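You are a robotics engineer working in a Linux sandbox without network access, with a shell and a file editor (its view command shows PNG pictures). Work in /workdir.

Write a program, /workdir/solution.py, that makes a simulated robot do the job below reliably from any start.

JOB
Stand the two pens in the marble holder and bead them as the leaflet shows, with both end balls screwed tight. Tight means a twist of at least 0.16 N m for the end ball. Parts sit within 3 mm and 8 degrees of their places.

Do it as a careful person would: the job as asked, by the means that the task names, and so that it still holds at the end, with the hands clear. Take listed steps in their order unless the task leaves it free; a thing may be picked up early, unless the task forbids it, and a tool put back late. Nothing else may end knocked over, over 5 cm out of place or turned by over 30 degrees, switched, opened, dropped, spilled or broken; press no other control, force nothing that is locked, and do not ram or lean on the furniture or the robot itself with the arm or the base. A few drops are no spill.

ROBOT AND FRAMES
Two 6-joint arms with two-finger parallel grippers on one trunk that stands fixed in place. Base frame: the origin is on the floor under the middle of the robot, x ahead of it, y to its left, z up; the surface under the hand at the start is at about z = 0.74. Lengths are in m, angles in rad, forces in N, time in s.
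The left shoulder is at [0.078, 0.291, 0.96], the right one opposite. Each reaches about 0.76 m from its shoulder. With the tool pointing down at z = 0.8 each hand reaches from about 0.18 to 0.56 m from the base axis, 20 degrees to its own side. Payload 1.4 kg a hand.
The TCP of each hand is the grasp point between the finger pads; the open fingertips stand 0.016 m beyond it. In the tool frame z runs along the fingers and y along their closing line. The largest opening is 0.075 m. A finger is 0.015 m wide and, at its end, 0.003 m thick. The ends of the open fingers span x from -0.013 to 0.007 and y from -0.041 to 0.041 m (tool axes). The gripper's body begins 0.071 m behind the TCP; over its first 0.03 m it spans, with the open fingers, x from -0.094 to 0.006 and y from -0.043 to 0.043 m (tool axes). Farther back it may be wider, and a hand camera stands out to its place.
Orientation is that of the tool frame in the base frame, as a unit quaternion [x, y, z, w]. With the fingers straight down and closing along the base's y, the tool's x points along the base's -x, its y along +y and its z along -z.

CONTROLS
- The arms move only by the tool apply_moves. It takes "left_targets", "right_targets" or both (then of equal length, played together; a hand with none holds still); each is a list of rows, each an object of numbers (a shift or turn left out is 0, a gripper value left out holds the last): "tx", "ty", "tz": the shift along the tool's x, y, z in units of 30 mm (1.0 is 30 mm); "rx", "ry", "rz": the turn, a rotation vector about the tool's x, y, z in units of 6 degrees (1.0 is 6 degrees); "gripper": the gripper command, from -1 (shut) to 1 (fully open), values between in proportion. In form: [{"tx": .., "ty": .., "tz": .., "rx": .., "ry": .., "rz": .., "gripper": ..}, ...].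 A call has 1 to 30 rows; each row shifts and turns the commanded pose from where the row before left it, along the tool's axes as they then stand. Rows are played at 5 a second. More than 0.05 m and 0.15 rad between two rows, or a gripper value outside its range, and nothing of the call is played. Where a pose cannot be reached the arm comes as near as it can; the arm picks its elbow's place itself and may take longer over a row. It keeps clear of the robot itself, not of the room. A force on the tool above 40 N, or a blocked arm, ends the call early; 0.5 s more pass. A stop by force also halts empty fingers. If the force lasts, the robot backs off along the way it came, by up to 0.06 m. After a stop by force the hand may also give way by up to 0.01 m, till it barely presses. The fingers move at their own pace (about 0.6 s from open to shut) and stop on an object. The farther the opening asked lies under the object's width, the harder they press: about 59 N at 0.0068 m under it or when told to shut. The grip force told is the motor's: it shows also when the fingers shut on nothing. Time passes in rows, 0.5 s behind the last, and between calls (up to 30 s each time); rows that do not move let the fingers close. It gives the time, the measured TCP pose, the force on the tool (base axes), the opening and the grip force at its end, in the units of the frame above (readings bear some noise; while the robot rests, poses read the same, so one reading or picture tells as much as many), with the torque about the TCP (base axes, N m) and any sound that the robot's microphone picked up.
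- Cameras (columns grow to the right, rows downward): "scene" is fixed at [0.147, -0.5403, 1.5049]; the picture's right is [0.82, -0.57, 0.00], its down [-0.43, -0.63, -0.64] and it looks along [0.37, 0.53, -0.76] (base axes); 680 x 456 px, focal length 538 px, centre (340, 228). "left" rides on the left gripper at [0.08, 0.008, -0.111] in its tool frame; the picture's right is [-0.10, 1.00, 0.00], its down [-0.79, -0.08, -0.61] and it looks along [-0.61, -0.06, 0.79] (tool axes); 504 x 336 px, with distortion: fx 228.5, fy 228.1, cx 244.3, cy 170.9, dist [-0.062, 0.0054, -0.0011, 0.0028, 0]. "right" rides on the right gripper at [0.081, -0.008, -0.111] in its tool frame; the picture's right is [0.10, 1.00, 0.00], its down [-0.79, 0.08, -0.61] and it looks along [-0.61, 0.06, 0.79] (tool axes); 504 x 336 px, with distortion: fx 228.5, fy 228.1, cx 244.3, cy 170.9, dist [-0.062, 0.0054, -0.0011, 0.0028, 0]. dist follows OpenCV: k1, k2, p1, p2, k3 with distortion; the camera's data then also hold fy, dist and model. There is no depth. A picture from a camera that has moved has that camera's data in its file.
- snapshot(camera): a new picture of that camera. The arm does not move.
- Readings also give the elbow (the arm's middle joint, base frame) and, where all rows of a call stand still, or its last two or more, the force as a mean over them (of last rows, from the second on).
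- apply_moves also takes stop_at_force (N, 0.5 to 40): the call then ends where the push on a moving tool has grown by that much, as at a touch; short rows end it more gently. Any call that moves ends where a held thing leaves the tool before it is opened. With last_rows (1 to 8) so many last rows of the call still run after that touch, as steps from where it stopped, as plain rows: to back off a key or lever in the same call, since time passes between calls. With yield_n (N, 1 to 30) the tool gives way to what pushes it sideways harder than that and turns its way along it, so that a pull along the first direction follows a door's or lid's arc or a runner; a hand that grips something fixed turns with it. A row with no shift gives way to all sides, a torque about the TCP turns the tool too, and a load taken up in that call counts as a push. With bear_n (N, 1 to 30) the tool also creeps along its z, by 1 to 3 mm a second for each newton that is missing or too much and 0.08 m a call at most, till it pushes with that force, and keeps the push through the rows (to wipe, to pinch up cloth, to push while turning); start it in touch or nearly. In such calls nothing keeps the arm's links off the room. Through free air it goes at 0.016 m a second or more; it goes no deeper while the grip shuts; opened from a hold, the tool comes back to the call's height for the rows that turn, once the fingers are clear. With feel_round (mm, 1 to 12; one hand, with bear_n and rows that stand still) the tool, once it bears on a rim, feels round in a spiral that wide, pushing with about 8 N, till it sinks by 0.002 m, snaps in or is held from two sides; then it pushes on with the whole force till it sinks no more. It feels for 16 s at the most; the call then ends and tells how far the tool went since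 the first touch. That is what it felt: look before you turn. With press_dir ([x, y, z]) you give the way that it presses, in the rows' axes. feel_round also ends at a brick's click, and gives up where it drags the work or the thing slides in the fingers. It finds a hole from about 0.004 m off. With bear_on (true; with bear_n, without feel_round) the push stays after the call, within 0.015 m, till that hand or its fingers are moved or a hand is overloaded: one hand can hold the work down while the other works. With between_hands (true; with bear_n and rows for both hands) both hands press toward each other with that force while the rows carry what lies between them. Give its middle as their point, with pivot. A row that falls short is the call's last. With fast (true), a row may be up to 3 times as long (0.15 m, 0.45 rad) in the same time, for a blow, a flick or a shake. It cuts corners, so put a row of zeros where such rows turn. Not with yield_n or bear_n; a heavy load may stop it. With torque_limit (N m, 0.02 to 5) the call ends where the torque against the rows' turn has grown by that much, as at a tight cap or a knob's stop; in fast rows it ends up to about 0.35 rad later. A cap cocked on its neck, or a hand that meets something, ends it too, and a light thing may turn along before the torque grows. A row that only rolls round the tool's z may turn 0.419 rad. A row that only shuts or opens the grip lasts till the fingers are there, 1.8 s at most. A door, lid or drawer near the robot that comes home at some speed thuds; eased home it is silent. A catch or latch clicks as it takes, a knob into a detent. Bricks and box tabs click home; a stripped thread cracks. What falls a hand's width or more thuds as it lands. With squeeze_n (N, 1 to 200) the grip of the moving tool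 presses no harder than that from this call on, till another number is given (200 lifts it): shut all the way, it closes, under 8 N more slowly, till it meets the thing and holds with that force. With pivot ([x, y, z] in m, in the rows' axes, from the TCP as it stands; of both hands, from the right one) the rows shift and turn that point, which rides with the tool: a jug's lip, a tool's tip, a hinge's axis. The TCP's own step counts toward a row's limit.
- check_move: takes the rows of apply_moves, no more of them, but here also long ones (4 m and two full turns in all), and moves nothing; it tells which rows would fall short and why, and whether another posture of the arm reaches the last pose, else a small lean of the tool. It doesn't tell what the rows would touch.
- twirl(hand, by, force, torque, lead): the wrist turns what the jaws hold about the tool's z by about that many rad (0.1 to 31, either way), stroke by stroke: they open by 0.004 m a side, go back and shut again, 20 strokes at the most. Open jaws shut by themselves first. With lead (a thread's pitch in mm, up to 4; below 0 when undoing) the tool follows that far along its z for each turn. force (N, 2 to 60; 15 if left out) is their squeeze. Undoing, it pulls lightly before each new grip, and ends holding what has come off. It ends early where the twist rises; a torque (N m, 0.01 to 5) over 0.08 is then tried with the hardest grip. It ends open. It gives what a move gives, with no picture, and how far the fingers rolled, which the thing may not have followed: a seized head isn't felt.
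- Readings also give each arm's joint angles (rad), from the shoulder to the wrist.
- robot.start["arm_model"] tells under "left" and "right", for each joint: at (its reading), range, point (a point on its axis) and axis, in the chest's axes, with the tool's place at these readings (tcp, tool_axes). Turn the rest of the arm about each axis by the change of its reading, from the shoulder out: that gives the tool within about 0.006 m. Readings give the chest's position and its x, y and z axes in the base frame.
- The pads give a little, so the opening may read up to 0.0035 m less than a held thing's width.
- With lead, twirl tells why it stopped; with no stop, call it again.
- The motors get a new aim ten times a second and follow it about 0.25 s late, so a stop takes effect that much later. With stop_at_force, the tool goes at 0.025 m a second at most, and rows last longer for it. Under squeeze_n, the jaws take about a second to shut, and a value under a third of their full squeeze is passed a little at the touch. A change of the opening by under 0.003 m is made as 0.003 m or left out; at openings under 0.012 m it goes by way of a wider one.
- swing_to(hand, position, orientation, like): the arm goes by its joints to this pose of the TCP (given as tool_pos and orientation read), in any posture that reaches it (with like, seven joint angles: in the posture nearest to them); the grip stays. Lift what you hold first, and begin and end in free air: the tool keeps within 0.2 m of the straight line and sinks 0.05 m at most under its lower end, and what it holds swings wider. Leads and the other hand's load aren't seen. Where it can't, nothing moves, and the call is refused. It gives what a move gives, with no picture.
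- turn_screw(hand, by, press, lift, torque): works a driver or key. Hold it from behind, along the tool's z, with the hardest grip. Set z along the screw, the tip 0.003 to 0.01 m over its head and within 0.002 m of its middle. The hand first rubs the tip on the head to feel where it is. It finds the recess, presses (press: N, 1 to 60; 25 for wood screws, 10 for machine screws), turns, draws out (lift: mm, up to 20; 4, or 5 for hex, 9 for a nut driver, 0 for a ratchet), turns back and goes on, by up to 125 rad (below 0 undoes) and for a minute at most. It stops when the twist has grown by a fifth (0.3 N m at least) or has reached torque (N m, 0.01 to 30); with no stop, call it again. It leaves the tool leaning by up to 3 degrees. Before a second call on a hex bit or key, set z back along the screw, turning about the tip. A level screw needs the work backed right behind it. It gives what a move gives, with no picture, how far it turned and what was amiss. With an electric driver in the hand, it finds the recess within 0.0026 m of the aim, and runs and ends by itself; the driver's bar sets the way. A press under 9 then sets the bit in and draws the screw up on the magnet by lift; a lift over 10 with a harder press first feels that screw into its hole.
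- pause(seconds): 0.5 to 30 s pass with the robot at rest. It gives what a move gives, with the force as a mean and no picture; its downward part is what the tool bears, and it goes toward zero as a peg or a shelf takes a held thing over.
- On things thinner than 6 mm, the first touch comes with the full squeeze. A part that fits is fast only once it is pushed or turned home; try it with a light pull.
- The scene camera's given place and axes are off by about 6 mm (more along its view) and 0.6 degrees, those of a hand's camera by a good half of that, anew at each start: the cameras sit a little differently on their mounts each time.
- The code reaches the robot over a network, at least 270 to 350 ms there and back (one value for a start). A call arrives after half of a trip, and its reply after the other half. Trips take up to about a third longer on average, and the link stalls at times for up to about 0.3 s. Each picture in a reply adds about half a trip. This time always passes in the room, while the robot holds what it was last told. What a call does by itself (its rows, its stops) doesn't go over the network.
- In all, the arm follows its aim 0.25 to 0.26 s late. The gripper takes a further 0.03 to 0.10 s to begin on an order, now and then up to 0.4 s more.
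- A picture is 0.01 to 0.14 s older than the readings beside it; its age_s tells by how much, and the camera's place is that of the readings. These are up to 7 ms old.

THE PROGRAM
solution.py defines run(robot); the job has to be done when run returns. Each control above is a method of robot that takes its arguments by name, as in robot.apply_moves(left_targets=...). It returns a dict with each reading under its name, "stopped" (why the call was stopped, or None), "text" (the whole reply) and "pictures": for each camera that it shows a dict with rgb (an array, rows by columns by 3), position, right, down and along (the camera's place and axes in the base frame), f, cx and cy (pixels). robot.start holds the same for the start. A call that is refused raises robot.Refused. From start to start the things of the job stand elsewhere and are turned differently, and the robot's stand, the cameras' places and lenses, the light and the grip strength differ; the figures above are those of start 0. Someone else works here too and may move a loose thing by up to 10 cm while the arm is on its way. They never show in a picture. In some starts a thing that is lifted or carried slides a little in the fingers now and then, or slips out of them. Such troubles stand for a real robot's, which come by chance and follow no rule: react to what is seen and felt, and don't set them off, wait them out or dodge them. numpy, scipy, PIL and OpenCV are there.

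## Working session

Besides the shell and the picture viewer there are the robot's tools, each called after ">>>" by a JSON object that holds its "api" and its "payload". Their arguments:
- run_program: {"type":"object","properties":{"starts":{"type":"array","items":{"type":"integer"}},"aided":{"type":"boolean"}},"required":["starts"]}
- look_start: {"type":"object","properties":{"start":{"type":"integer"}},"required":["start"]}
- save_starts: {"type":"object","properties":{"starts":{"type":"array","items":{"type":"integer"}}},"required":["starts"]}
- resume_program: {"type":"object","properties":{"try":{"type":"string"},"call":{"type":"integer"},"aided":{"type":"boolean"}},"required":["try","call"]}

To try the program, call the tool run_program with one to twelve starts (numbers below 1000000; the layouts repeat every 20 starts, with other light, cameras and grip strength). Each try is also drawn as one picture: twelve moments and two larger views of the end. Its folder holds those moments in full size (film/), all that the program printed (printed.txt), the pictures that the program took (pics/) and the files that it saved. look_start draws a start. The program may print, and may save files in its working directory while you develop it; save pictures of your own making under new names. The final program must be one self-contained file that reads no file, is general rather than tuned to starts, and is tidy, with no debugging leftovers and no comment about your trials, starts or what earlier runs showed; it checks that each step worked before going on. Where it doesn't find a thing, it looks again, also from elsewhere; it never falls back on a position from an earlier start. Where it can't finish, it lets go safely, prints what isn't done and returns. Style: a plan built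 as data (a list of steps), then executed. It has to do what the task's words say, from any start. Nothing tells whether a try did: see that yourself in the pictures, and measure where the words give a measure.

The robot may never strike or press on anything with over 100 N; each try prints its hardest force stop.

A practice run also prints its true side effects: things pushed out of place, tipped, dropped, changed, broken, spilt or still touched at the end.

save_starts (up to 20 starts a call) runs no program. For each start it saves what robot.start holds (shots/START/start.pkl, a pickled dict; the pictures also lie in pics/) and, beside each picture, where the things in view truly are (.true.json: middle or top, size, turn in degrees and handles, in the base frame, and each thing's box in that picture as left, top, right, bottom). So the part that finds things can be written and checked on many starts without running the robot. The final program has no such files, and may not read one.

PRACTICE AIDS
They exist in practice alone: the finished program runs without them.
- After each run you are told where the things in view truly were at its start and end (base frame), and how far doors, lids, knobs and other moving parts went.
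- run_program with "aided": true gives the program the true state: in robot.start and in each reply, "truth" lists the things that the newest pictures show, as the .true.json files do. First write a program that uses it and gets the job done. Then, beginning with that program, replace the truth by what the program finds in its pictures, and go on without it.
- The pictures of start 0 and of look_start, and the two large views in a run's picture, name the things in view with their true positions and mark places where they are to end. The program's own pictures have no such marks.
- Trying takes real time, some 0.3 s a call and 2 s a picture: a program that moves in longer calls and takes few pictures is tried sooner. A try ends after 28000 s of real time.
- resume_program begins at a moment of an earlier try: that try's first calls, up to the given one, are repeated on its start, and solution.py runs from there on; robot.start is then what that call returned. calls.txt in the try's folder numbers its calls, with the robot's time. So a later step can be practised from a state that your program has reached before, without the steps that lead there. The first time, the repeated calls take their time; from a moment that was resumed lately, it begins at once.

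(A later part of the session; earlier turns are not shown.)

```bash
cd /workdir; cat src/p4_scene.py
```

```text
# ----------------------------------------------------------------------------------------------
# The things on the table
# ----------------------------------------------------------------------------------------------

@dataclass
class Kind:
    """A kind of bead: its profile (height and radius in mm, about its middle) and its tone."""
    profile: list
    tone: tuple
    wanted: int
    mirrored: bool = True

    def __post_init__(self):
        self.profile = np.array(self.profile + [(-h, r) for h, r in self.profile] * self.mirrored) / 1000
        self.foot, self.width = -self.profile[:, 0].min(), 2 * self.profile[:, 1].max() + 0.0006
        self.height = np.ptp(self.profile[:, 0])

    def rest_height(self, axis):
        """How high above the floor the middle lies when the axis points this way."""
        rise = axis[..., 2:]
        return (np.sqrt(np.maximum(1 - rise**2, 0)) * (self.profile[:, 1] + 0.0003)
                - rise * self.profile[:, 0]).max(-1)


ROUND = [(8, 4), (6, 6.4), (3, 8.4), (0, 8.7)]
HEXAGON = [(8, 4.3), (3, 9.1)]
DISC = [(4, 6.3), (2, 8.2), (0, 8.4)]
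BALL = [(7.2 * np.sin(a), 7.2 * np.cos(a)) for a in degrees_from(-15, 90, 15)] + [(-10.5, 3.7)]
KINDS = {
    "pink round": Kind(ROUND, (0.28, 0.22, 0.01), 2),
    "white disc": Kind(DISC, (-0.10, 0.14, 0.17), 2),
    "green melon": Kind([(8, 4), (6, 7.2), (3, 9.2), (0, 9.6)], (-0.25, -0.16, -0.02), 1),
    "teal round": Kind(ROUND, (-0.81, 0.03, -0.14), 1),
    "yellow hexagon": Kind(HEXAGON, (0.07, -0.59, 0.01), 1),
    "brown barrel": Kind([(8, 5.4), (4, 7.1), (0, 7.6)], (0.34, -0.29, -0.26), 1),
    "orange hexagon": Kind(HEXAGON, (0.40, -0.39, -0.07), 1),
    "end ball": Kind(BALL, (0.19, -0.47, -0.17), 2, mirrored=False),
    "red hexagon": Kind(HEXAGON, (1.08, 0.19, -0.26), 1),
    "blue round": Kind(ROUND, (-0.34, 0.51, -0.17), 1),
    "black disc": Kind(DISC, (0.0, 0.10, -0.35), 1),
}
WHITE, GREY = ((-0.12, 0.16, 0.10), (0.09, 0.10, 0.10)), ((-0.12, 0.24, -0.10), (0.09, 0.12, 0.12))
PEN_TONES = {"gold": ((0.15, -0.55, -0.12), (0.14, 0.18, 0.25)),
             "purple": ((0.22, 0.52, -0.13), (0.2, 0.2, 0.25))}

HOLDER_HALF, HOLDER_TOP, HOLE_OFFSET, HOLE_RADIUS = (0.065, 0.03, 0.028), 0.796, 0.035, 0.006
BOARD_HALF, BOARD_TOP, PEG_SHOULDER, PEG_TOP = (0.115, 0.052, 0.005), 0.75, 0.755, 0.762
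PEGS = np.stack(grid([-0.09, -0.03, 0.03, 0.09], [-0.028, 0.028], [0.0]), -1)
LEAFLET_HALF, LEAFLET_LEAN = (0.002, 0.21, 0.15), np.radians(26.5)
REST_HEIGHT, KIT_HEIGHT, KIT_BEGINS = 0.015, 0.07, -0.3

# Along a pen, from its middle towards the rod's end.
PEN_TIP, CONE_END, COLLAR, ROD_END = -0.081, -0.067, 0.009, 0.081
BALL_LOOSE, BALL_TIGHT = 0.0865, 0.0835
BARREL_RADIUS, ROD_RADIUS = 0.0055, 0.0015
ON_REST, ON_TABLE, STANDING = 0.758, TABLE + BARREL_RADIUS, 0.827


@dataclass(eq=False)
class Bead:
    """A loose bead or end ball. Its axis runs through the hole; a ball's points away from the collar."""
    name: str
    mark: Mark
    axis: np.ndarray = field(default_factory=UP.copy)

    @property
    def kind(self):
        return KINDS[self.name]

    @property
    def middle(self):
        return self.mark.place

    def boxes(self):
        return [Box(self.middle, (0, 0, 0), radius=self.kind.width / 2)]


@dataclass(eq=False)
class Pen:
    """A pen. Its axis points to the rod's end; once it stands, it has a hole and takes beads."""
    name: str
    middle: np.ndarray
    axis: np.ndarray
    hole: int = None
    beads: list = field(default_factory=list)

    def at(self, along):
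        return self.middle + along * self.axis

    def stack_top(self):
        return COLLAR + sum(KINDS[name].height for name in self.beads if name != "end ball")

    def seats(self):
        """How far along the pen the middle of each of its beads lies."""
        kinds = [KINDS[name] for name in self.beads]
        middles = COLLAR + np.cumsum([kind.height for kind in kinds]) - [kind.foot for kind in kinds]
        return [BALL_LOOSE if name == "end ball" else middle for name, middle in zip(self.beads, middles)]

    def lowering(self, name):
        """How far past the rod's end a bead's foot is brought before it is let go."""
        return 0.005 if name == "end ball" else min(0.028, ROD_END - self.stack_top() - 0.003)

    def boxes(self):
        parts = [(PEN_TIP + 0.005, COLLAR - 0.003, BARREL_RADIUS), (COLLAR, ROD_END, 0.003)]
        parts += [(COLLAR + 0.008, self.stack_top() - 0.006, 0.0105)] * bool(self.beads)
        parts += [(ROD_END, ROD_END + 0.006, 0.009)] * ("end ball" in self.beads)
        return [Box(self.at((low + high) / 2), (0, 0, abs(high - low) / 2), frame_along(self.axis), radius)
                for low, high, radius in parts]

    def stations(self):
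        """Where along the pen its outline can be seen, with the radius there."""
        first = HOLDER_TOP - STANDING if self.hole else PEN_TIP
        along = np.arange(first + 0.002, (COLLAR if "end ball" in self.beads else ROD_END) - 0.001, 0.002)
        along = along[(along < COLLAR - 0.001) | (along > self.stack_top() + 0.002)]
        radius = np.interp(along, [PEN_TIP, CONE_END, COLLAR, COLLAR + 0.0001],
                           [0.001, BARREL_RADIUS, BARREL_RADIUS, ROD_RADIUS])
        return (np.r_[along, np.add.outer(self.seats(), [-0.001, 0, 0.001]).ravel()],
                np.r_[radius, np.repeat([KINDS[name].profile[:, 1].max() for name in self.beads], 3)])


def pen_outline(stations, middles, axes, eye):
    """Points and normals of a pen's outline, for one or many poses."""
    along, radius = (np.tile(values, 2)[:, None] for values in stations)
    side = unit(np.cross(axes, eye - middles))[..., None, :] * np.repeat([1, -1], len(along) // 2)[:, None]
    return middles[..., None, :] + along * axes[..., None, :] + radius * side, side


def rectangle_outline(half_x, half_y, height):
    points = [[x, y, height] for y in (half_y, -half_y) for x in np.linspace(-0.9, 0.9, 14) * half_x]
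    points += [[x, y, height] for x in (half_x, -half_x) for y in np.linspace(-0.8, 0.8, 7) * half_y]
    return np.array(points), np.repeat([[0, 1, 0], [0, -1, 0], [1, 0, 0], [-1, 0, 0]], [14, 14, 7, 7], 0)


def placed(*outlines):
    """A function that gives the points and normals of outlines for poses (x, y and yaw)."""
    points, normals = (np.vstack(part) for part in zip(*outlines))

    def at_poses(poses, _eye):
        axes = np.swapaxes(turn(poses[..., 2:] * UP), -1, -2)
        return (poses * [1, 1, 0])[..., None, :] + points @ axes, normals @ axes
    return at_poses


HOLDER_OUTLINE = placed(rectangle_outline(*HOLDER_HALF[:2], HOLDER_TOP), *(
    (HOLE_RADIUS * circle(12) + [x, 0, HOLDER_TOP], circle(12)) for x in (HOLE_OFFSET, -HOLE_OFFSET)))
BOARD_OUTLINE = placed(rectangle_outline(*BOARD_HALF[:2], BOARD_TOP))
LEAFLET_OUTLINE = placed(
    (np.linspace([0, -0.2, TABLE], [0, 0.2, TABLE], 40), np.tile([-1, 0, 0], (40, 1))),
    *((np.linspace([0, y, TABLE], [0.1 * np.tan(LEAFLET_LEAN), y, TABLE + 0.1], 10), np.tile([0, y, 0], (10, 1)))
      for y in (LEAFLET_HALF[1], -LEAFLET_HALF[1])))


def fit_outline(views, outline, start, steps, screens=(), first=2, paired=False):
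    """The pose at which outline(poses, eye) fits the pictures best, and how well it does."""
    shown = [(view, view.shows(outline(np.array(start), view.eye)[0], screens)) for view in views]
    shown = [(view, seen) for view, seen in shown if seen.mean() > 0.2]
    if not shown:
        return np.array(start), 0.0
    best = start
    for gap, scale, reach in ((1.5, 1.0, first), (1.0, 0.3, 2)):
        best, fit = climb(lambda poses: sum(edge_score(view, *outline(poses, view.eye), gap, seen, paired)
                                            for view, seen in shown), best, np.multiply(steps, scale), 2, reach)
    return best, fit / sum(seen.mean() for _, seen in shown)


def box_round(patch, height):
    """The smallest box of a given height that stands on the table round a patch of points."""
    middle, size, angle = cv2.minAreaRect(patch)
    return Box(np.r_[middle, TABLE], np.r_[np.divide(size, 2), height], turn(np.radians(angle) * UP))


def tone_miss(tones, kind):
    """How unlike a kind these tones are, in standard deviations."""
    spread = np.r_[0.05 + 0.12 * np.abs(kind.tone[:2]), 0.06]
    return norm((tones - kind.tone) / spread)


class Scene:
    """What is where, as far as the pictures have shown it."""

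    def __init__(self, calibration):
        self.calibration = calibration
        self.holder = self.leaflet = self.table = None
        self.boards, self.kit, self.beads, self.pens, self.decoys = [], [], [], {}, []

    def holder_pose(self):
        return np.r_[self.holder.middle[:2], heading_of(self.holder.axes[:, 0])]

    def hole(self, side):
        return self.holder.middle + self.holder.axes @ [side * HOLE_OFFSET, 0, HOLDER_HALF[2]]

    def set_holder(self, pose):
        """Put the holder, and with it the pens that stand in it, at x, y and yaw."""
        self.holder = Box(np.r_[pose[:2], HOLDER_TOP - HOLDER_HALF[2]], HOLDER_HALF, turn(pose[2] * UP))
        for pen in self.pens.values():
            if pen.hole:
                pen.middle, pen.axis = self.hole(pen.hole) + (STANDING - HOLDER_TOP) * UP, UP.copy()

    def obstacles(self, *but):
        things = [thing for thing in self.beads + list(self.pens.values()) if thing not in but]
        pegs = [Box(board.middle + board.axes @ peg, (0, 0, PEG_TOP - board.middle[2] - 0.003), radius=0.003)
                for board in self.boards for peg in PEGS]
        return ([box for box in (self.holder, self.leaflet) if box] + self.boards + pegs + self.kit
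                + [box for thing in things for box in thing.boxes()])

    @contextmanager
    def without(self, bead):
        """The scene as it will be once a bead has been picked up."""
        beads, self.beads = self.beads, [other for other in self.beads if other is not bead]
        try:
            yield
        finally:
            self.beads = beads

    def screens(self, *but):
        """The boxes that may hide something lying on the table."""
        return [box for box in (self.holder, self.leaflet) if box] + [
            box for pen in self.pens.values() if pen.hole and pen not in but for box in pen.boxes()]

    def floor_at(self, point):
        """The height on which a bead at this place rests."""
        for board in self.boards:
            local = (point - board.middle) @ board.axes * [1, 1, 0]
            if (np.abs(local) - BOARD_HALF < 0.004).all():
                return PEG_SHOULDER if norm(PEGS - local).min() < 0.008 else BOARD_TOP
        return TABLE

    def find_holder(self, views, area=WORK_AREA):
        """Look for the holder's white top with its two dark holes."""
        points = area_grid(HOLDER_TOP, area)
        tones = tone_map(views, points)
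        dent = np.clip(tones[..., 2] - cv2.medianBlur(np.ascontiguousarray(tones[..., 2]), 5)
                       + tones[..., 2] - cv2.GaussianBlur(tones[..., 2], (0, 0), 5), -0.2, 0)
        template = frame_template(*HOLDER_HALF[:2], 0.005) + [(1, 0, 0, *HOLDER_HALF[:2])] + [
            (-0.5, x, 0, 0.004, 0.004) for x in (HOLE_OFFSET, -HOLE_OFFSET)]
        yaws = degrees_from(-90, 85, 5) + (self.holder_pose()[2] if self.holder else 0)
        fits = [fit_outline(views, HOLDER_OUTLINE, np.r_[place[:2], yaw], [0.002, 0.002, 0.03])
                for place, yaw, _ in matches(likeness(tones, *WHITE) + 4 * dent, points, template, yaws, 4)]
        pose, fit = max(fits, key=lambda fit: fit[1])
        note("holder", pose, *[f[1] for f in fits])
        if fit > 0.25:
            self.set_holder(pose)
        return fit > 0.25

    def track_holder(self, views):
        """Where the pictures show the holder, or None if it is not where it was."""
        start = self.holder_pose()
        screens = [box for pen in self.pens.values() if pen.hole for box in pen.boxes()[1:]]
        pose, fit = fit_outline(views, HOLDER_OUTLINE, start, [0.0012, 0.0012, 0.015], screens, 3)
        note("track", (pose - start) * 1e3, fit)
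        return pose if fit > 0.2 else None

    def find_furnishing(self, views):
        """The leaflet, the boards, the table's edge and other kit: what is only to be avoided."""
        points = area_grid(BOARD_TOP)
        tones = tone_map(views, points, self.screens())
        template = [(1, 0.012, 0, 0.012, 0.21), (-1, -0.012, 0, 0.012, 0.21),
                    (-0.3, 0.01, 0.235, 0.01, 0.015), (-0.3, 0.01, -0.235, 0.01, 0.015)]
        foot, yaw, score = matches(likeness(tones, *WHITE), points, template, degrees_from(-45, 45, 1.5))[0]
        if score > 0.25:
            pose, fit = fit_outline(views, LEAFLET_OUTLINE, np.r_[foot[:2] + 0.01 * level(yaw)[:2], yaw],
                                  [0.002, 0.004, 0.01], self.screens(), 3)
            note("leaflet", turn(-yaw*UP)@(pose-foot), pose[2]-yaw, fit)
            axes = turn(pose[2] * UP) @ turn([0, LEAFLET_LEAN, 0])
            self.leaflet = Box(np.r_[pose[:2], TABLE] + axes @ (LEAFLET_HALF * np.array([1, 0, 1])),
                               LEAFLET_HALF, axes)
        self.find_boards(views, tones, points)
        wood = (norm(tones[..., :2]) < 0.08) & (tones[..., 2] > -0.2) & tones.any(-1)
        self.table = box_round(np.vstack(patches(smoothed(wood, cv2.MORPH_OPEN, 7), points, 0.006)), 0.1)
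        coloured = (norm(tones[..., :2]) > 0.16) & (norm(tones[..., :2] - GREY[0][:2]) > 0.2)
        coloured &= self.on_table(points, 0.01) & (self.leaflet_gap(points) > 0.03)
        for board in self.boards:
            coloured &= board.distance(points) > 0.002
        coloured = smoothed(smoothed(coloured, cv2.MORPH_OPEN, 3), cv2.MORPH_CLOSE, 5)
        self.kit = [box_round(patch, REST_HEIGHT if patch[:, 1].min() > KIT_BEGINS else KIT_HEIGHT)
                    for patch in patches(coloured, points, 0.0015)]

    def find_boards(self, views, tones, points):
        self.boards = []
        for place, yaw, score in matches(likeness(tones, *GREY), points, frame_template(*BOARD_HALF[:2], 0.005),
                                         degrees_from(-90, 88, 2), 6):
            if score > 0.2 and len(self.boards) < 2 and all(b.distance(place) > 0.05 for b in self.boards):
                pose, fit = fit_outline(views, BOARD_OUTLINE, np.r_[place[:2], yaw], [0.002, 0.002, 0.02],
                                   self.screens(), 3)
                note("board", (pose-place), pose[2]-yaw, fit)
                self.boards.append(Box(np.r_[pose[:2], BOARD_TOP - BOARD_HALF[2]], BOARD_HALF, turn(pose[2] * UP)))

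    def on_table(self, points, margin):
        return self.table.distance(points) < -margin

    def leaflet_gap(self, points):
        """How far in front of the leaflet, or beside it, the points lie."""
        if not self.leaflet:
            return np.inf
        local = (points - self.leaflet.middle) @ self.leaflet.axes
        return np.maximum(-local[..., 0], np.abs(local[..., 1]) - LEAFLET_HALF[1])

    def find_pen(self, name, views, area=WORK_AREA):
        """Look for a pen that lies on the rest or on the table."""
        template = [(1, 0, 0, 0.032, 0.004), (-0.5, 0, 0.012, 0.032, 0.003), (-0.5, 0, -0.012, 0.032, 0.003)]
        found = []
        for height in (ON_REST, ON_TABLE):
            points = area_grid(height, area)
            evidence = likeness(tone_map(views, points, self.screens()), *PEN_TONES[name])
            if height == ON_TABLE:
                for box in self.kit:
                    evidence[box.distance(points) < 0] = 0
            place, yaw, score = matches(evidence, points, template, degrees_from(0, 175, 5))[0]
            for way in (yaw, yaw + np.pi) if score > 0.15 else ():
                pen = Pen(name, place + 0.033 * level(way), level(way))
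                fit = self.fit_pen(pen, views, 0.005)
                found.append((fit + 0.1 * score, fit, pen))
                note(name, fit, score, 0, heading_of(pen.axis))
        _, fit, pen = max(found, key=lambda option: option[0], default=(0, 0, None))
        if fit > 0.25:
            self.pens[name] = pen
        return fit > 0.25

    def fit_pen(self, pen, views, step):
        """Fit a lying pen's place and heading to the pictures, and tell how well they fit."""
        start, yaw, stations = pen.middle, heading_of(pen.axis), pen.stations()
        axes = turn(yaw * UP)

        def pose_of(changes):
            return start + (changes * [1, 1, 0]) @ axes.T, level(yaw + changes[..., 2])

        change, fit = fit_outline(views, lambda changes, eye: pen_outline(stations, *pose_of(changes), eye),
                                  np.zeros(3), [step, 0.0015, 0.025], self.screens(), 3, True)
        pen.middle, pen.axis = pose_of(change)
        return fit

    def find_beads(self, views, names, area=WORK_AREA):
        """Look for beads of these kinds, apart from those already known."""
        taken = [box for thing in self.beads + list(self.pens.values()) for box in thing.boxes()]
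        taken += [Box(box.middle, box.half, box.axes, 0.015) for box in self.kit if box.half[2] == KIT_HEIGHT]
        taken += self.decoys
        blobs = []
        for height in (TABLE + 0.0085, BOARD_TOP + 0.01):
            blobs += [blob for blob in zip(*shared_blobs(views, area_grid(height, area), self.screens()))
                      if min((box.distance(blob[0]) for box in taken), default=1) > 0.004]
        blobs.sort(key=lambda blob: -blob[2])
        blobs = [blob for i, blob in enumerate(blobs) if self.on_table(blob[0], -0.01)
                 and all(norm((blob[0] - other[0])[:2]) > 0.014 for other in blobs[:i])]
        places, tones, strengths = (np.reshape([blob[k] for blob in blobs], shape)
                                    for k, shape in enumerate([(-1, 3), (-1, 3), -1]))
        usual = np.array([0.33 * norm(np.array(KINDS[name].tone)) for name in names])[:, None]
        cost = np.array([tone_miss(tones, KINDS[name])**2 for name in names]).reshape(len(names), -1)
        cost = cost + 3 * np.maximum(np.log(usual / strengths), 0)**2
        note("beads", [(name, np.sort(row)[:3].round(1).tolist()) for name, row in zip(names, cost)])
        for row, column in zip(*linear_sum_assignment(np.c_[cost, np.full((len(names),) * 2, 16)])):
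            if column < len(blobs):
                self.add_bead(names[row], places[column])
                for view in views:
                    self.sight(view, self.beads[-1], 0.006)

    def add_bead(self, name, place):
        self.beads.append(Bead(name, self.new_mark(np.r_[place[:2], self.floor_at(place) + KINDS[name].foot])))
        return self.beads[-1]

    def new_mark(self, place):
        self.calibration.marks.append(Mark(place, place, (0.004, 0.004, 0.0008)))
        return self.calibration.marks[-1]

    def fit_axis(self, bead, views):
        """Fit a lying bead's axis to close pictures. Gives middle, axis and the lead of 'upright'."""
        kind, floor = bead.kind, self.floor_at(bead.middle)
        screens = self.screens() + self.boards

        def pose_of(poses):
            axes = np.sin(poses[..., 2:3]) * level(poses[..., 3]) + np.cos(poses[..., 2:3]) * UP
            return np.concatenate([poses[..., :2], floor + kind.rest_height(axes)[..., None]], -1), axes

        def score(poses):
            middles, axes = pose_of(poses)
            total = 0
            for view in views:
                toward = unit(view.eye - bead.middle)
                points, normals = solid_outline(kind.profile, axes, toward, 24)
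                seen = view.shows(bead.middle + solid_outline(kind.profile, UP, toward, 24)[0], screens)
                total += edge_score(view, middles[:, None] + points, normals, 1.2, seen)
                if kind.mirrored and seen.mean() > 0.6:
                    total += 0.25 * hole_score(view, middles, axes, kind)
            return total / len(views)

        shifts = np.stack(grid(*[np.arange(-0.003, 0.0035, 0.001)] * 2), -1) + bead.middle[:2]
        fits = []
        for low, high in ((0, 0), (0.55, 1.57) if kind.mirrored else (1.55, 1.9)):
            tilts, ways = grid(np.arange(low, high + 0.01, 0.25), degrees_from(0, 350, 12) * bool(high))
            starts = np.unique(np.c_[tilts, ways], axis=0)
            starts = np.c_[np.repeat(shifts, len(starts), 0), np.tile(starts, (len(shifts), 1))]
            scores = np.concatenate([score(part) for part in np.array_split(starts, len(starts) // 500 + 1)])
            fits.append(climb(lambda poses: score(poses) - (poses[:, 2] < low) - (poses[:, 2] > high),
                              starts[np.argmax(scores)], [0.0005, 0.0005, 0.12, 0.1], 3, 1))
        lead = fits[0][1] - fits[1][1]
        return *pose_of(fits[int(lead < 0)][0]), lead

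    def sight(self, view, bead, search):
        """Measure a lying bead in a picture for the calibration. Gives a point on the ray, or None."""
        toward, distance = unit(view.eye - bead.middle), norm(view.eye - bead.middle)
        if toward[2] < 0.1 or distance > 0.55 or not view.shows(bead.middle):
            return None
        outline = solid_outline(bead.kind.profile, bead.axis, toward)
        screens = self.screens() + [other.boxes()[0] for other in self.beads
                                    if other is not bead and norm(other.middle - bead.middle) < 0.06
                                    and norm(view.eye - other.middle) < distance]
        seen = view.shows(bead.middle + 1.15 * outline[0], screens)
        if seen.mean() < 0.7:
            return None
        found, fit = measure(view, bead.middle, outline, search, seen / seen.mean())
        share = tint_share(view, found + 0.6 * outline[0][seen], bead.kind)
        if fit < 0.25 or share < 0.5:
            return None
        bead.mark.sightings.append((view, view.ray_to(found), 0.4))
        return found


def sideways(view, point):
    """The level direction across the line of sight."""
    return unit(np.cross(UP, point - view.eye))


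def fit_lean(view, pen, along, screens, reach):
    """How far across the line of sight a point of an upright pen truly lies, and the fit."""
    stations, side = pen.stations(), sideways(view, pen.middle)
    points, normals = pen_outline(stations, pen.middle, pen.axis, view.eye)
    levers = np.tile(stations[0] - along, 2)
    share = np.stack([1 - levers / levers[0], levers / levers[0]])
    shifts, fit = fit_outline([view], lambda shifts, _: (points + (shifts @ share)[..., None] * side, normals),
                              np.zeros(2), [0.0006, 0.0006], screens, int(reach / 0.0006), True)
    return shifts[0], fit


def fit_held_pen(view, name, spot, axis, hinge):
    """The axis of a pen that may have turned between the pads about the gripped spot, and the fit."""
    stations, side = Pen(name, spot, axis).stations(), np.cross(hinge, axis)
    barrel = np.linspace(CONE_END, COLLAR - 0.008, 20)[:, None]

    def score(changes):
        axes = turn(changes[:, :1] * hinge) @ axis
        middles = spot + changes[:, 1:] * side - PEN_GRIP * axes
        points, normals = pen_outline(stations, middles, axes, view.eye)
        tones = pick_pixels(view.sharp, view.project(middles[:, None] + barrel * axes[:, None]))
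        return (edge_score(view, points, normals, 1.5, view.shows(points), True)
                + 0.3 * likeness(tones[..., :2], *np.array(PEN_TONES[name])[:, :2]).mean(-1))

    options = np.stack(grid(degrees_from(-60, 60, 0.6), np.arange(-0.004, 0.0045, 0.001)), -1)
    start = options[np.argmax(np.concatenate([score(part) for part in np.array_split(options, 8)]))]
    change, fit = climb(score, start, [0.005, 0.0005], 1)
    return turn(change[0] * hinge) @ axis, fit


def fingers_hide(arm, eye, points):
    """Whether one of an arm's fingers is between the eye and points that lie between its pads."""
    tcp, axes = arm.pose()
    eye, points = (eye - tcp) @ axes, (points - tcp) @ axes
    hidden = np.zeros(len(points), bool)
    for plane in np.sign(eye[1]) * (arm.width / 2 + np.array([0.0, 0.004])) if abs(eye[1]) > 0.02 else ():
        x, _, z = (points + ((plane - points[:, 1]) / (eye[1] - points[:, 1]))[:, None] * (eye - points)).T
        hidden |= (z < 0.0165) & (x < 0.007) & (x > -0.008 - 0.65 * (0.016 - z))
    return hidden


def fit_bead(view, name, middle, axis, search, hand=None):
    """Where across the line of sight a bead near this place lies, or None. A hand may be holding it."""
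    points, normals = solid_outline(KINDS[name].profile, axis, unit(view.eye - middle))
    seen = ~fingers_hide(hand, view.eye, middle + points) if hand else view.shows(middle + points)
    if seen.mean() < 0.3:
        return None
    found, fit = measure(view, middle, (points, normals), search, seen / seen.mean())
    inner = found + 0.7 * points[seen]
    share = tint_share(view, inner[~fingers_hide(hand, view.eye, inner)] if hand else inner, KINDS[name])
    note("bead", name, view.arm.name, seen.mean(), fit, share, (found - middle) * 1e3)
    return found if fit > 0.25 and share > 0.4 else None


def hole_score(view, middles, axes, kind):
    """How much darker than all round it the mouth of a bead's hole is, for many poses."""
    facing = dot(axes, unit(view.eye - middles))
    outward = axes * np.sign(facing)[..., None]
    first = unit(np.cross(outward, [0.3, 0.5, 0.01]))
    ring = circle(8)[:, :2] @ np.stack([first, np.cross(outward, first)], -2)
    mouths = (middles + (kind.foot - 0.0004) * outward)[..., None, :]
    around, inside = (pick_pixels(view.sharp, view.project(points))[..., 2] for points in (
        mouths + 0.0042 * ring - 0.0008 * outward[..., None, :], mouths + 0.0008 * ring))
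    contrast = np.sort(around, -1)[..., 1:4].mean(-1) - inside.mean(-1)
    return np.maximum(contrast / (np.abs(contrast) + 0.1), -0.3) * np.clip(np.abs(facing) / 0.25 - 0.5, 0, 1)


def tint_share(view, points, kind):
    """The share of these points that have a kind's tint, in light or in shade."""
    tints, tint = pick_pixels(view.sharp, view.project(points))[..., :2], np.array(kind.tone[:2])
    along = np.clip(tints @ tint / (tint @ tint), 0.55, 1.8)[..., None] * tint
    return (norm(tints - along) < 0.1 + 0.25 * norm(along)).sum() / max(len(points), 1)


def note(*words):
    pass
```

```bash
cd /workdir; cat src/p5_plan.py
```

```text
# ----------------------------------------------------------------------------------------------
# Choosing poses
# ----------------------------------------------------------------------------------------------

HEADINGS, PITCHES = degrees_from(-180, 170, 10), degrees_from(-35, 50, 5)

# Poses of the left hand (x, y, z, then heading, pitch and roll in degrees); the right one mirrors them.
PARKED = (0.27, 0.40, 1.05, 10, 30, 0)
SURVEY = [(0.39, 0.29, 0.95, 5, 22, 0), (0.39, 0.32, 0.94, -70, 20, -5), (0.42, 0.08, 0.93, -105, 0, 15),
          (0.38, -0.04, 0.93, -45, 10, 0), (0.38, -0.02, 0.95, 0, 25, -5), (0.21, -0.07, 0.92, 10, 5, 5),
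          (0.23, 0.13, 0.98, 10, 25, -5), (0.35, 0.12, 0.92, 55, -10, -20), (0.28, 0.07, 0.92, 5, 35, -20),
          (0.30, 0.28, 0.92, -45, -10, 25)]
UNKNOWN_TABLE = Box(np.array([0.5, 0.0, TABLE]), (0.35, 0.6, 0.12))

HOVER, NEAR = 0.06, 0.022
PEN_GRIP, PEN_OPENING, PEN_PITCHES = 0.033, 0.024, degrees_from(65, 85, 10)
PEN_HANG = PEN_GRIP - PEN_TIP
NOMINAL_SPOT = np.array([0.0, 0.0, 0.011])
BALL_SPOT, BALL_OPENING = np.array([-0.001, 0.0, 0.009]), 0.027
BARREL_SPOT, BARREL_OPENING, HOLD_PITCHES = np.array([-0.001, 0.0, 0.0115]), 0.026, degrees_from(66, 74, 4)
LONGEST_STROKE, SHORTEST_STROKE = np.radians(130), np.radians(35)


def posture(arm, x, y, z, heading, pitch, roll):
    axes = attitude(*np.radians([-arm.side * heading, pitch, -arm.side * roll]))
    return arm.joints_for(np.array([x, -arm.side * y, z]), axes)[0]


def rises(*heights):
    return np.array(heights)[:, None, None] * UP


def approach(axes, length):
    """Shifts of a tool from where it grips back along its fingers."""
    return -np.array([0, 0.002, length / 2, length])[:, None, None] * axes[..., 2]


def bead_spot(pitch, height, shift):
    """Where in the tool frame to hold a bead whose middle is that high above the fingers' floor."""
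    x = -0.001 + 0.003 * np.sin(pitch) + shift
    corner = np.where(pitch > 0, 0.006, -0.007)
    depth = (height - 0.0018 - (corner - x) * np.sin(pitch)) / np.cos(pitch)
    return np.stack([x, 0 * x, 0.016 - np.minimum(depth, 0.007)], -1)


def barrel_grip(pitch):
    """Where along a standing pen to hold it, so that the fingers stay under the lowest bead."""
    return -0.017 + 0.043 * (pitch - HOLD_PITCHES[0])


def bead_opening(name):
    return KINDS[name].width + 0.009


def upright_attitudes(axes, axis):
    """The tool attitudes in which a thing, gripped with these axes, has its axis upright."""
    lean = np.cross(axis, UP)
    righted = turn(unit(lean) * np.arctan2(norm(lean), axis[2])) @ axes
    return turn(HEADINGS[:, None] * UP) @ righted


def pen_rating(axes, ways):
    """A held pen is best watched along the closing line of the fingers, and a little from above."""
    return 3 * dot(ways, np.cross(axes[:, 1], UP))**2 + 3 * (ways[:, 2] - 0.45)**2


def bead_rating(axes, ways):
    """A held bead is best watched from the side and a little from the front, past the finger."""
    ahead = np.cross(axes[:, 1], UP)
    azimuth = np.arccos(np.clip(dot(unit(ways * [1, 1, 0]), ahead), -1, 1))
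    return 2 * np.minimum((azimuth - 0.95)**2, 0.15 + (azimuth - 1.9)**2) + 3 * (ways[:, 2] - 0.15)**2


def longest_run(flags):
    """The first index and the length of the longest unbroken run of true flags."""
    edges = np.flatnonzero(np.diff(np.r_[0, flags, 0])).reshape(-1, 2)
    return max(((first, last - first) for first, last in edges), key=lambda run: run[1], default=(0, 0))


@dataclass
class Grasp:
    """How an arm takes a thing: the tool's axes, the gripped spot in the tool frame, the opening."""
    arm: Arm
    axes: np.ndarray
    spot: np.ndarray
    opening: float
    cost: float

    def tool_at(self, point):
        """Where the TCP is when the gripped spot is at this point."""
        return point - self.axes @ self.spot


@dataclass
class Screwing:
    """One hand's hold on a pen's barrel, and the stroke of the other one on the end ball."""
    hold: Grasp
    turner: Arm
    pitch: float
    headings: np.ndarray
    cost: float


def cheapest(options):
    """The option that costs least, or None if none can be done."""
    return min((option for option in options if np.isfinite(option.cost)),
               key=lambda option: option.cost, default=None)


class Planner:
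    """Tries out many poses of a hand and picks those with most room to limits and obstacles."""

    def __init__(self, motion, scene):
        self.motion, self.scene, self.arms = motion, scene, motion.arms

    def costs(self, arm, points, axes, shifts, opening, obstacles):
        """For each tool pose a cost, infinite if it can't be taken at all of the shifts.

        The first shift may nearly touch; room at the second is rewarded. The other arm is parked.
        """
        q, slack = arm.joints_for(points + shifts, axes)
        slack, other = slack.min(0), self.motion.other(arm)
        cost = np.full(len(axes), np.inf)
        free = np.flatnonzero(slack > 0.06)
        for part in np.array_split(free, len(free) // 60 + 1) if len(free) else ():
            room = arm.clearance(q[:, part], opening, obstacles)
            own = arm.self_clearance(q[:, part], opening, other, posture(other, *PARKED)).min(0)
            cost[part] = np.where((room.min(0) > 0.0005) & (own > 0.002),
                                  2 * np.maximum(0.35 - slack[part], 0) + 20 * np.maximum(0.015 - own, 0)
                                  + 150 * np.maximum(0.006 - room[1], 0), np.inf)
        return cost

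    def table_grasps(self, arm, bead, place, floor=None):
        """Grasps for a bead at a place, each with the index of its pitch.

        With a floor, the fingertips stay above that height even if they then barely reach the bead.
        """
        heading, index, shift = grid(HEADINGS + heading_of(bead.axis), range(len(PITCHES)), [0, -0.0035, 0.0025])
        pitch = PITCHES[index]
        axes, opening = attitude(heading, pitch), bead_opening(bead.name)
        spots = bead_spot(pitch, place[2] - (floor or min(self.scene.floor_at(place), BOARD_TOP)), shift)
        cost = np.where(spots[:, 2] < (0.021 if floor else 0.0148), 0, np.inf)
        for tried in (shift == 0, shift != 0):
            tried &= np.isfinite(cost)
            cost[tried] = self.costs(arm, place - dot(axes, spots[:, None])[tried], axes[tried],
                                     rises(0, 0.005, NEAR, HOVER), opening + 0.001, self.scene.obstacles(bead))
            if np.isfinite(cost[tried]).sum() > 60:
                cost[shift != 0] = np.inf
        cost += 100 * np.maximum(spots[:, 2] - 0.012, 0) + 0.4 * (pitch - 0.3)**2 + 200 * np.abs(shift)
        return [(Grasp(arm, axes[i], spots[i], opening, cost[i]), index[i]) for i in np.flatnonzero(np.isfinite(cost))]

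    def threading_costs(self, arm, pen, name, axes, spot=NOMINAL_SPOT):
        """The costs of tool attitudes for lowering a bead onto a standing pen."""
        top = pen.at(ROD_END) + KINDS[name].foot * UP
        depth = pen.lowering(name)
        return self.costs(arm, top - axes @ spot, axes, rises(-depth, 0.002 - depth, 0.0, 0.03),
                          bead_opening(name), self.scene.obstacles(pen))

    def threading_pitches(self, pen, name):
        """For each arm and pitch, the cost of threading; less where there is a choice of headings."""
        costs = {}
        for arm in self.arms:
            cost = self.threading_costs(arm, pen, name, attitude(*grid(HEADINGS, PITCHES)))
            cost = np.sort(cost.reshape(len(HEADINGS), -1), 0)
            costs[arm] = cost[0] + 0.1 * np.minimum(cost[1:8], 1).sum(0)
        return costs

    def bead_grasp(self, bead, place, threading):
        """A grasp of an upright bead with which it can be threaded, given the costs of that."""
        return cheapest(replace(grasp, cost=grasp.cost + later[index])
                        for arm, later in threading.items() if np.isfinite(later).any()
                        for grasp, index in self.table_grasps(arm, bead, place))

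    def free_places(self, near, room, but):
        """Places on the bare table with room round them, handiest first."""
        points = area_grid(TABLE, np.array([[0.26, -0.3], [0.5, 0.3]]), 0.02).reshape(-1, 3)
        gap = np.min([box.distance(points + 0.008 * UP) for box in self.scene.obstacles(but)], 0)
        cost = norm((points - [0.34, 0, TABLE]) * [2, 1, 1]) + 0.3 * norm(points - near) - 3 * np.minimum(gap, 0.06)
        free = self.scene.on_table(points, 0.06) & (gap > room)
        return points[free][np.argsort(cost[free])]

    def transfer(self, bead, threading):
        """How to pick a bead up and where and how to set it down so that it is easier to thread.

        If it can't be stood upright in one go, it is laid so that this can be done next.
        """
        picks = [grasp for arm in self.arms for grasp, _ in self.table_grasps(arm, bead, bead.middle)]
        upright, best = replace(bead, axis=UP), (np.inf,)
        with self.scene.without(bead):
            for spot in self.free_places(bead.middle, 0.025, None)[:48:4] if picks else ():
                place = spot + (bead.kind.foot + 0.001) * UP
                later = self.bead_grasp(upright, place, threading)
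                for arm in self.arms if later else ():
                    own = [grasp for grasp in picks if grasp.arm is arm]
                    puts = [grasp for grasp, _ in self.table_grasps(arm, upright, place)] if own else []
                    if puts:
                        best = min(best, self.best_pair(bead, own, puts, place, later.cost), key=lambda b: b[0])
                if best[0] < 1.5:
                    break
        return best[1:] if np.isfinite(best[0]) else None

    @staticmethod
    def best_pair(bead, picks, puts, place, later):
        """The pick and the put, out of these, that leave a bead most nearly upright."""
        held = np.array([bead.axis @ grasp.axes for grasp in picks])
        axes = np.einsum("pij,gj->gpi", np.array([grasp.axes for grasp in puts]), held)
        tilt = np.arccos(np.clip(np.abs(axes[..., 2]) if bead.kind.mirrored else axes[..., 2], -1, 1))
        crosswise = np.abs(np.cross(unit((place - picks[0].arm.base) * [1, 1, 0]), axes)[..., 2])
        cost = np.where(tilt < 0.22, 4 * tilt, 5 + 2 * crosswise + 8 * np.abs(tilt - np.arccos(bead.axis[2])))
        cost += np.add.outer([grasp.cost for grasp in picks], [grasp.cost for grasp in puts]) / 2 + later / 2
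        i, k = np.unravel_index(np.argmin(cost), cost.shape)
        return cost[i, k], picks[i], puts[k], place

    def drag(self, bead):
        """A hold on the top of a bead that lies against an edge, and the way to draw it free."""
        options = []
        for arm in self.arms:
            for grasp, _ in self.table_grasps(arm, bead, bead.middle, self.scene.floor_at(bead.middle) + 0.01):
                options += [(grasp, side * 0.025 * grasp.axes[:, 1]) for side in (1, -1)]
        if not options:
            return None
        ways = np.array([way for _, way in options])
        gaps = np.min([box.distance(bead.middle + np.array([0.3, 1])[:, None, None] * ways)
                       for box in self.scene.obstacles(bead) if box.distance(bead.middle + 0.012 * UP) > 0
                       and box.middle[2] > self.scene.floor_at(bead.middle) - 0.001], 0)
        cost = np.array([grasp.cost for grasp, _ in options]) - 100 * np.minimum(gaps[1], 0.03)
        usable = (gaps[0] > bead.kind.width / 2) & self.scene.on_table(bead.middle + ways, 0.02)
        for i in np.flatnonzero(usable)[np.argsort(cost[usable])][:30]:
            grasp, way = options[i]
            if np.isfinite(self.costs(grasp.arm, grasp.tool_at(bead.middle + way)[None], grasp.axes[None],
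                                      rises(0, 0.005, HOVER), grasp.opening, self.scene.obstacles(bead))):
                return grasp, way
        return None

    def pen_grasps(self, arm, pen):
        """Grasps of a lying pen's rod, with which it stands upright at one of the pens' pitches."""
        spin, pitch, depth = grid(HEADINGS, PEN_PITCHES, [0.011, 0.007, 0.003])
        axes = frame_along(pen.axis) @ attitude(spin, pitch)
        spots = np.stack([-0.001 + 0 * depth, 0 * depth, 0.016 - depth], -1)
        cost = self.costs(arm, pen.at(PEN_GRIP) - dot(axes, spots[:, None]), axes,
                          rises(0, 0.005, NEAR, HOVER), PEN_OPENING, self.scene.obstacles(pen))
        cost += 60 * (0.011 - depth) + np.abs(axes[:, 2, 1]) + np.abs(pitch - PEN_PITCHES[1])
        return [(Grasp(arm, axes[i], spots[i], PEN_OPENING, cost[i]), pitch[i])
                for i in np.flatnonzero(np.isfinite(cost))]

    def insertion_costs(self, arm, hole, axes, spot=NOMINAL_SPOT):
        """The costs of tool attitudes for standing a pen in a hole and drawing the hand back."""
        grip = self.scene.hole(hole) + (STANDING + PEN_GRIP - HOLDER_TOP) * UP
        shifts = np.concatenate([approach(axes, 0.03), np.broadcast_to(rises(0.075), (1, len(axes), 3))])
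        return self.costs(arm, grip - axes @ spot, axes, shifts, PEN_OPENING, self.scene.obstacles())

    def pen_grasp(self, pen, hole):
        options = []
        for arm in self.arms:
            later = self.insertion_costs(arm, hole, attitude(*grid(HEADINGS, PEN_PITCHES)))
            later = dict(zip(PEN_PITCHES, later.reshape(len(HEADINGS), -1).min(0)))
            options += [replace(grasp, cost=grasp.cost + later[pitch]) for grasp, pitch in self.pen_grasps(arm, pen)]
        return cheapest(options)

    def screwing(self, pen):
        """The hold on a standing pen's barrel that leaves the other hand the longest stroke."""
        options, obstacles = [], self.scene.obstacles(pen)
        headings, pitches = degrees_from(-180, 175, 5), degrees_from(0, 60, 10)
        turning, (heading, slope) = attitude(*grid(headings, pitches)), grid(HEADINGS, HOLD_PITCHES)
        holding, along = attitude(heading, slope), barrel_grip(slope)
        ball, barrel = pen.at(BALL_LOOSE) - turning @ BALL_SPOT, pen.at(along[:, None]) - holding @ BARREL_SPOT
        for arm in self.arms:
            other = self.motion.other(arm)
            holds = self.costs(other, barrel, holding, approach(holding, 0.045), BARREL_OPENING, obstacles)
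            holds += 3 * (HOLD_PITCHES.max() - slope)
            turns = self.costs(arm, ball, turning, rises(-0.004, -0.002, 0.03), BALL_OPENING, obstacles)
            able = np.flatnonzero(turns < 0.9)
            q = arm.joints_for(ball[able], turning[able])[0]
            for i in np.argsort(holds)[:min(30, np.isfinite(holds).sum()) if len(able) else 0]:
                free = np.zeros(len(turning), bool)
                free[able] = arm.self_clearance(q, BALL_OPENING, other, other.joints_for(barrel[i], holding[i])[0],
                                                2 * BARREL_RADIUS) > 0.001
                for pitch, flags in zip(pitches, free.reshape(len(headings), -1).T):
                    first, count = longest_run(flags)
                    spare = max(count - 1 - int(LONGEST_STROKE / np.radians(5)), 0)
                    stroke = headings[first + spare // 2:first + count - (spare + 1) // 2][::-1]
                    if count and np.ptp(stroke) > SHORTEST_STROKE:
                        options.append(Screwing(Grasp(other, holding[i], BARREL_SPOT, BARREL_OPENING, 0), arm, pitch,
                                                stroke, holds[i] + 0.5 * pitch + 3 / np.ptp(stroke) - 0.02 * spare))
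        return cheapest(options)

    def viewpoints(self, arm, target, distances, pitches, ups, sides):
        """Free postures whose camera shows a target that far above the picture's middle, and their eyes."""
        heading, pitch, distance, up, side = grid(degrees_from(-150, 150, 15), np.radians(pitches), distances,
                                                  np.radians(ups), np.radians(sides))
        wanted = (up > 0.1) | (np.abs(side) < 0.2)
        axes, rays = attitude(heading, pitch)[wanted], unit(np.c_[np.tan(side), -np.tan(up), 1 + 0 * up])[wanted]
        point, lens = arm.mount()
        eyes = target - dot(axes, (rays @ lens.T)[:, None]) * distance[wanted, None]
        q, slack = arm.joints_for(eyes - axes @ point, axes)
        free = np.flatnonzero(slack > 0.12)
        obstacles = self.scene.obstacles()
        free = free[arm.clearance(q[free], FULLY_OPEN, obstacles) > 0.018] if len(free) else free
        return q[free], eyes[free]

    def outlooks(self, target, distance, elevation, earlier, screens):
        """Arms and postures for a look down at a target from a side not yet tried, best first."""
        options = []
        for arm in self.arms:
            q, eyes = self.viewpoints(arm, target, distance * np.array([1, 1.25, 1.6, 2.1]),
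                                      [-25, -10, 5, 20, 35, 50], [10, 24], [-22, 0, 22])
            ways = unit(eyes - target)
            cost = (2 * np.log(norm(eyes - target) / distance) + 2 * (np.arcsin(ways[:, 2]) - elevation)**2
                    + 0.1 * norm(q - arm.q) + sum(2 * np.exp(-norm(ways - way) / 0.5) for way in earlier))
            for box in screens:
                cost += 10 * box.hides(target + 0.004 * UP, eyes)
            other = self.motion.other(arm)
            best = np.argsort(cost)[:40]
            best = best[arm.self_clearance(q[best], FULLY_OPEN, other, posture(other, *PARKED)) > 0.01]
            options += [(cost[i], arm, q[i]) for i in best[:3]]
        return [option[1:] for option in sorted(options, key=lambda option: option[0])]

    def watched(self, grasp, attitudes, costs, place, target, rating):
        """The best attitude for holding a thing at a place, and a posture for watching the target.

        rating(axes, ways) tells how badly a hand in that attitude is seen from those directions.
        """
        arm, other = grasp.arm, self.motion.other(grasp.arm)
        q, eyes = self.viewpoints(other, target, [0.18, 0.2, 0.23, 0.27, 0.32], range(0, 81, 10),
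                                  [3, 12], [-5, 5])
        plain = 8 * (norm(eyes - target) - 0.18) + sum(
            3 * box.hides(target, eyes) for box in self.scene.screens() if box.distance(target) > 0.02)
        best = (np.inf, None, None)
        for i in np.argsort(costs)[:np.isfinite(costs).sum()]:
            working = arm.joints_for(place - attitudes[i] @ grasp.spot + rises(-0.035, 0.03)[:, 0], attitudes[i])[0]
            cost = plain + rating(attitudes[i], unit(eyes - target))
            middles, radii = arm.balls(arm.true_chain(working.mean(0)), arm.width)
            for middle, radius in zip(middles[radii > 0.0105], radii[radii > 0.0105]):
                cost += 5 * Box(middle, (0, 0, 0), radius=0.8 * radius).hides(target, eyes)
            best = min(best, (costs[i] + 9, i, None), key=lambda option: option[0])
            order = np.argsort(cost)[:np.count_nonzero(costs[i] + cost < best[0])]
            for part in np.array_split(order, len(order) // 60 + 1) if len(order) else ():
                free = part[np.min([other.self_clearance(q[part], FULLY_OPEN, arm, pose) for pose in working], 0) > 0.01]
                if len(free):
                    best = (costs[i] + cost[free[0]], i, q[free[0]])
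                    break
        if best[1] is None:
            raise Trouble(f"the {arm.name} hand cannot get there the way it holds the part")
        note("watched", best[0], costs[best[1]], np.degrees(heading_of(attitudes[best[1]][:, 1])) - 90)
        return attitudes[best[1]], best[2]
```

```bash
cd /workdir; cat src/p6_look.py src/p8_job.py
```

```text
# ----------------------------------------------------------------------------------------------
# Looking
# ----------------------------------------------------------------------------------------------


class Observer:
    """Takes pictures, and keeps the calibration and the scene up to date with them."""

    def __init__(self, robot):
        self.motion = Motion(robot)
        self.arms = self.motion.arms
        self.calibration = Calibration(self.arms)
        self.scene = Scene(self.calibration)
        self.planner = Planner(self.motion, self.scene)
        self.last_seen = np.array([0.4, 0.0, TABLE])

    def obstacles(self, *but):
        return self.scene.obstacles(*but) if self.scene.table else [UNKNOWN_TABLE]

    def go(self, arm, q, pace=FAST):
        self.motion.travel(arm, q, self.obstacles(), pace)

    def park(self, arm):
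        q = posture(arm, *PARKED)
        if np.abs(q - arm.q).max() > 0.08:
            self.go(arm, q)

    def open_wide(self, arm):
        if arm.width < FULLY_OPEN - 0.005 and not len(arm.load):
            self.motion.grip(arm, FULLY_OPEN)

    def snap(self, arm):
        picture = self.motion.robot.snapshot(camera=arm.name)["pictures"][arm.name]
        arm.note_mount(picture)
        self.calibration.views.append(View(arm, self.motion.other(arm), picture))
        return self.calibration.views[-1]

    def look(self, arm, *but):
        """Take a picture and refine the calibration with the lying beads that it shows."""
        view = self.snap(arm)
        for bead in self.scene.beads:
            if bead not in but:
                self.scene.sight(view, bead, 0.004)
        self.calibration.adjust()
        return view

    def look_at(self, target, distance, elevation=1.0, earlier=(), *but):
        """A picture of a place from above, from another side than the earlier pictures."""
        ways = [unit(view.eye - target) for view in earlier]
        for arm, q in self.planner.outlooks(target, distance, elevation, ways, self.scene.screens(*but)):
            self.park(self.motion.other(arm))
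            path = self.motion.route(arm, q, self.obstacles())
            if path is not None:
                self.motion.follow(arm, path, FAST)
                self.open_wide(arm)
                return self.look(arm, *but)
        raise Trouble("no camera can be brought to look there")

    def survey(self):
        """Look over the table with both cameras, calibrate the arms and find what is there."""
        for arm in self.arms[::-1]:
            self.park(arm)
        views = []
        for arm in self.arms:
            own = []
            for pose in SURVEY:
                self.go(arm, posture(arm, *pose))
                own.append(self.snap(arm))
            self.park(arm)
            views += own
        self.make_sense_of(views)

    def make_sense_of(self, views):
        scene, calibration = self.scene, self.calibration
        for arm in self.arms:
            own = [view for view in views if view.arm is arm]
            arm.error[LENS_SHIFT] = arm.expected_error[LENS_SHIFT] = fit_mount(own)
            for view in own:
                view.place()
            arm.table_tone += table_tone(own)
        calibration.bootstrap(views)
        for _ in range(2):
            scene.beads, calibration.marks = [], []
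            scene.find_holder(views)
            scene.find_furnishing(views)
            for name in PEN_TONES:
                if name not in scene.pens:
                    scene.find_pen(name, views)
            scene.find_beads(views, [name for name, kind in KINDS.items() for _ in range(kind.wanted)])
            calibration.adjust(4)

    def tidy_up(self):
        for view in self.calibration.views:
            view.forget()

    def look_round(self, target, distance, count, *but):
        views = []
        for _ in range(count):
            views.append(self.look_at(target, distance, 1.0, views, *but))
        return views

    def search(self, near, find):
        """Look round a place, then over the whole table, till find(views, area) has success."""
        everywhere = np.stack(grid([0.3, 0.5], [-0.28, -0.06, 0.16, 0.34], [TABLE]), -1)
        for place in [near] + sorted(everywhere, key=lambda place: norm(place - near)):
            self.tidy_up()
            try:
                views = self.look_round(np.r_[place[:2], TABLE], 0.3, 3)
            except Trouble:
                continue
            if find(views, place[:2] + np.array([[-0.17], [0.17]])):
                return
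        raise Trouble("it is nowhere to be seen")

    def find_holder(self):
        """Find the holder after it has been moved, keeping well above wherever it may be."""
        scene = self.scene
        keep_out = Box(scene.holder.middle, (0.08, 0.05, 0.15), scene.holder.axes)
        scene.kit.append(keep_out)
        try:
            self.search(scene.holder.middle, scene.find_holder)
        finally:
            scene.kit = [box for box in scene.kit if box is not keep_out]

    def check_holder(self):
        pose = self.scene.track_holder(self.look_round(self.scene.holder.middle + 0.028 * UP, 0.26, 1))
        if pose is None:
            self.find_holder()
        else:
            self.scene.set_holder(pose)

    def locate_pen(self, name):
        """Look closely at a lying pen, and search for it if it is not where it was."""
        scene = self.scene

        def find(views, area):
            return scene.find_pen(name, views, area)

        near = scene.pens[name].at(-0.02) if name in scene.pens else self.last_seen
        for _ in range(3):
            if name in scene.pens:
                near = scene.pens[name].at(-0.02)
                views = self.look_round(near, 0.22, 2)
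                del scene.pens[name]
                if find(views, near[:2] + np.array([[-0.08], [0.08]])):
                    return scene.pens[name]
            self.search(near, find)
        raise Trouble(f"the {name} pen cannot be made out")

    def examine(self, bead):
        """Look closely at a lying bead for its place and its axis. False if it is not there."""
        scene, views, fit = self.scene, [], None
        bead.mark = scene.new_mark(bead.middle)
        for elevation in (1.15, 0.7, 1.3, 0.9):
            views.append(self.look_at(bead.middle, 0.18, elevation, views, bead))
            if scene.sight(views[-1], bead, 0.008) is not None:
                self.calibration.adjust()
            if len(views) - len(bead.mark.sightings) > 1:
                break
            fit = scene.fit_axis(bead, views) if len(bead.mark.sightings) > 1 else None
            if fit and fit[2] > 0.02:
                break
        if not fit:
            return False
        bead.mark.sightings.clear()
        bead.mark, bead.axis = scene.new_mark(fit[0]), fit[1]
        for view in views:
            scene.sight(view, bead, 0.002)
        self.calibration.adjust()
        note("examined", bead.name, bead.middle, bead.axis, fit[2], len(views))
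        return True

    def locate_bead(self, name):
        """A lying bead of this kind, closely looked at. It is searched for if need be."""
        scene, near, doubted = self.scene, self.last_seen, False

        def known():
            return [bead for bead in scene.beads if bead.name == name]

        def find(views, area):
            scene.find_beads(views, [name], area)
            return known()

        for _ in range(5):
            if not known():
                self.search(near, find)
                doubted = True
            bead = min(known(), key=lambda bead: norm(bead.middle - scene.holder.middle))
            if self.examine(bead):
                return bead
            scene.beads.remove(bead)
            scene.decoys += bead.boxes() * doubted
            near = near if doubted else bead.middle
        raise Trouble(f"the {name} cannot be made out")


# ----------------------------------------------------------------------------------------------
# The job
# ----------------------------------------------------------------------------------------------

ATTEMPTS = 5


class Job(Hands):
    """The steps of the plan. Each can be begun anew after trouble."""

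    def hole_on(self, side):
        """The hole that is on the robot's left (1) or right (-1), or the one that is still free."""
        taken = [pen.hole for pen in self.scene.pens.values() if pen.hole]
        return -taken[0] if taken else side * (1 if self.scene.holder.axes[1, 0] > 0 else -1)

    def stand(self, name, side):
        self.check_holder()
        pen = self.locate_pen(name)
        grasp = self.planner.pen_grasp(pen, self.hole_on(side))
        if not grasp:
            raise Trouble(f"the {name} pen is out of reach")
        self.pick_pen(pen, grasp)
        self.insert_pen(self.hole_on(side))

    def fetch(self, name, pen):
        """Pick up a bead so that it can be threaded, setting it down elsewhere first if need be."""
        threading = self.planner.threading_pitches(pen, name)
        for _ in range(4):
            bead = self.locate_bead(name)
            grasp = self.planner.bead_grasp(bead, bead.middle, threading) if bead.axis[2] > 0.99 else None
            if grasp:
                return self.pick_bead(bead, grasp)
            transfer = self.planner.transfer(bead, threading)
            if not transfer:
                raise Trouble(f"the {name} is out of reach")
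            self.pick_bead(bead, transfer[0])
            self.put_down(transfer[1].axes, transfer[2])
        raise Trouble(f"the {name} will not stand upright")

    def thread(self, pen_name, name):
        pen = self.scene.pens[pen_name]
        self.fetch(name, pen)
        view = self.snap(self.slip_on(pen))
        if fit_bead(view, name, pen.at(pen.seats()[-1]), UP, 0.004) is None:
            note("NOT SEEN")

    def tighten(self, pen_name):
        pen = self.scene.pens[pen_name]
        self.check_holder()
        plan = self.planner.screwing(pen)
        if not plan:
            raise Trouble(f"the hands cannot both get at the {pen_name} pen")
        self.screw_down(pen, plan)

    def recover(self):
        raise SystemExit

    def attempt(self, action, arguments):
        for _ in range(ATTEMPTS):
            self.tidy_up()
            note("STEP", action.__name__, *arguments)
            try:
                action(self, *arguments)
                return True
            except Trouble as trouble:
                print(f"Trouble: {trouble}")
                return False
        return False


LEFT, RIGHT = 1, -1
PLAN = [
    ("find the parts", Job.survey),
    ("stand the gold pen in the holder", Job.stand, "gold", LEFT),
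    ("stand the purple pen in the holder", Job.stand, "purple", RIGHT),
    *((f"thread a {bead} on the gold pen", Job.thread, "gold", bead)
      for bead in ("pink round", "white disc", "green melon", "white disc", "pink round")),
    *((f"thread the {bead} on the purple pen", Job.thread, "purple", bead)
      for bead in ("teal round", "yellow hexagon", "brown barrel", "orange hexagon")),
    ("set an end ball on the gold pen", Job.thread, "gold", "end ball"),
    ("screw the gold pen's end ball tight", Job.tighten, "gold"),
    ("set an end ball on the purple pen", Job.thread, "purple", "end ball"),
    ("screw the purple pen's end ball tight", Job.tighten, "purple"),
]


def run(robot):
    job = Job(robot)
    for index, (_, action, *arguments) in enumerate(PLAN):
        if not job.attempt(action, arguments):
            print("Not done: " + "; ".join(step[0] for step in PLAN[index:]))
            break
    else:
        print("Both pens stand beaded in the holder, with their end balls tight.")
    for arm in job.arms:
        job.park(arm)
```

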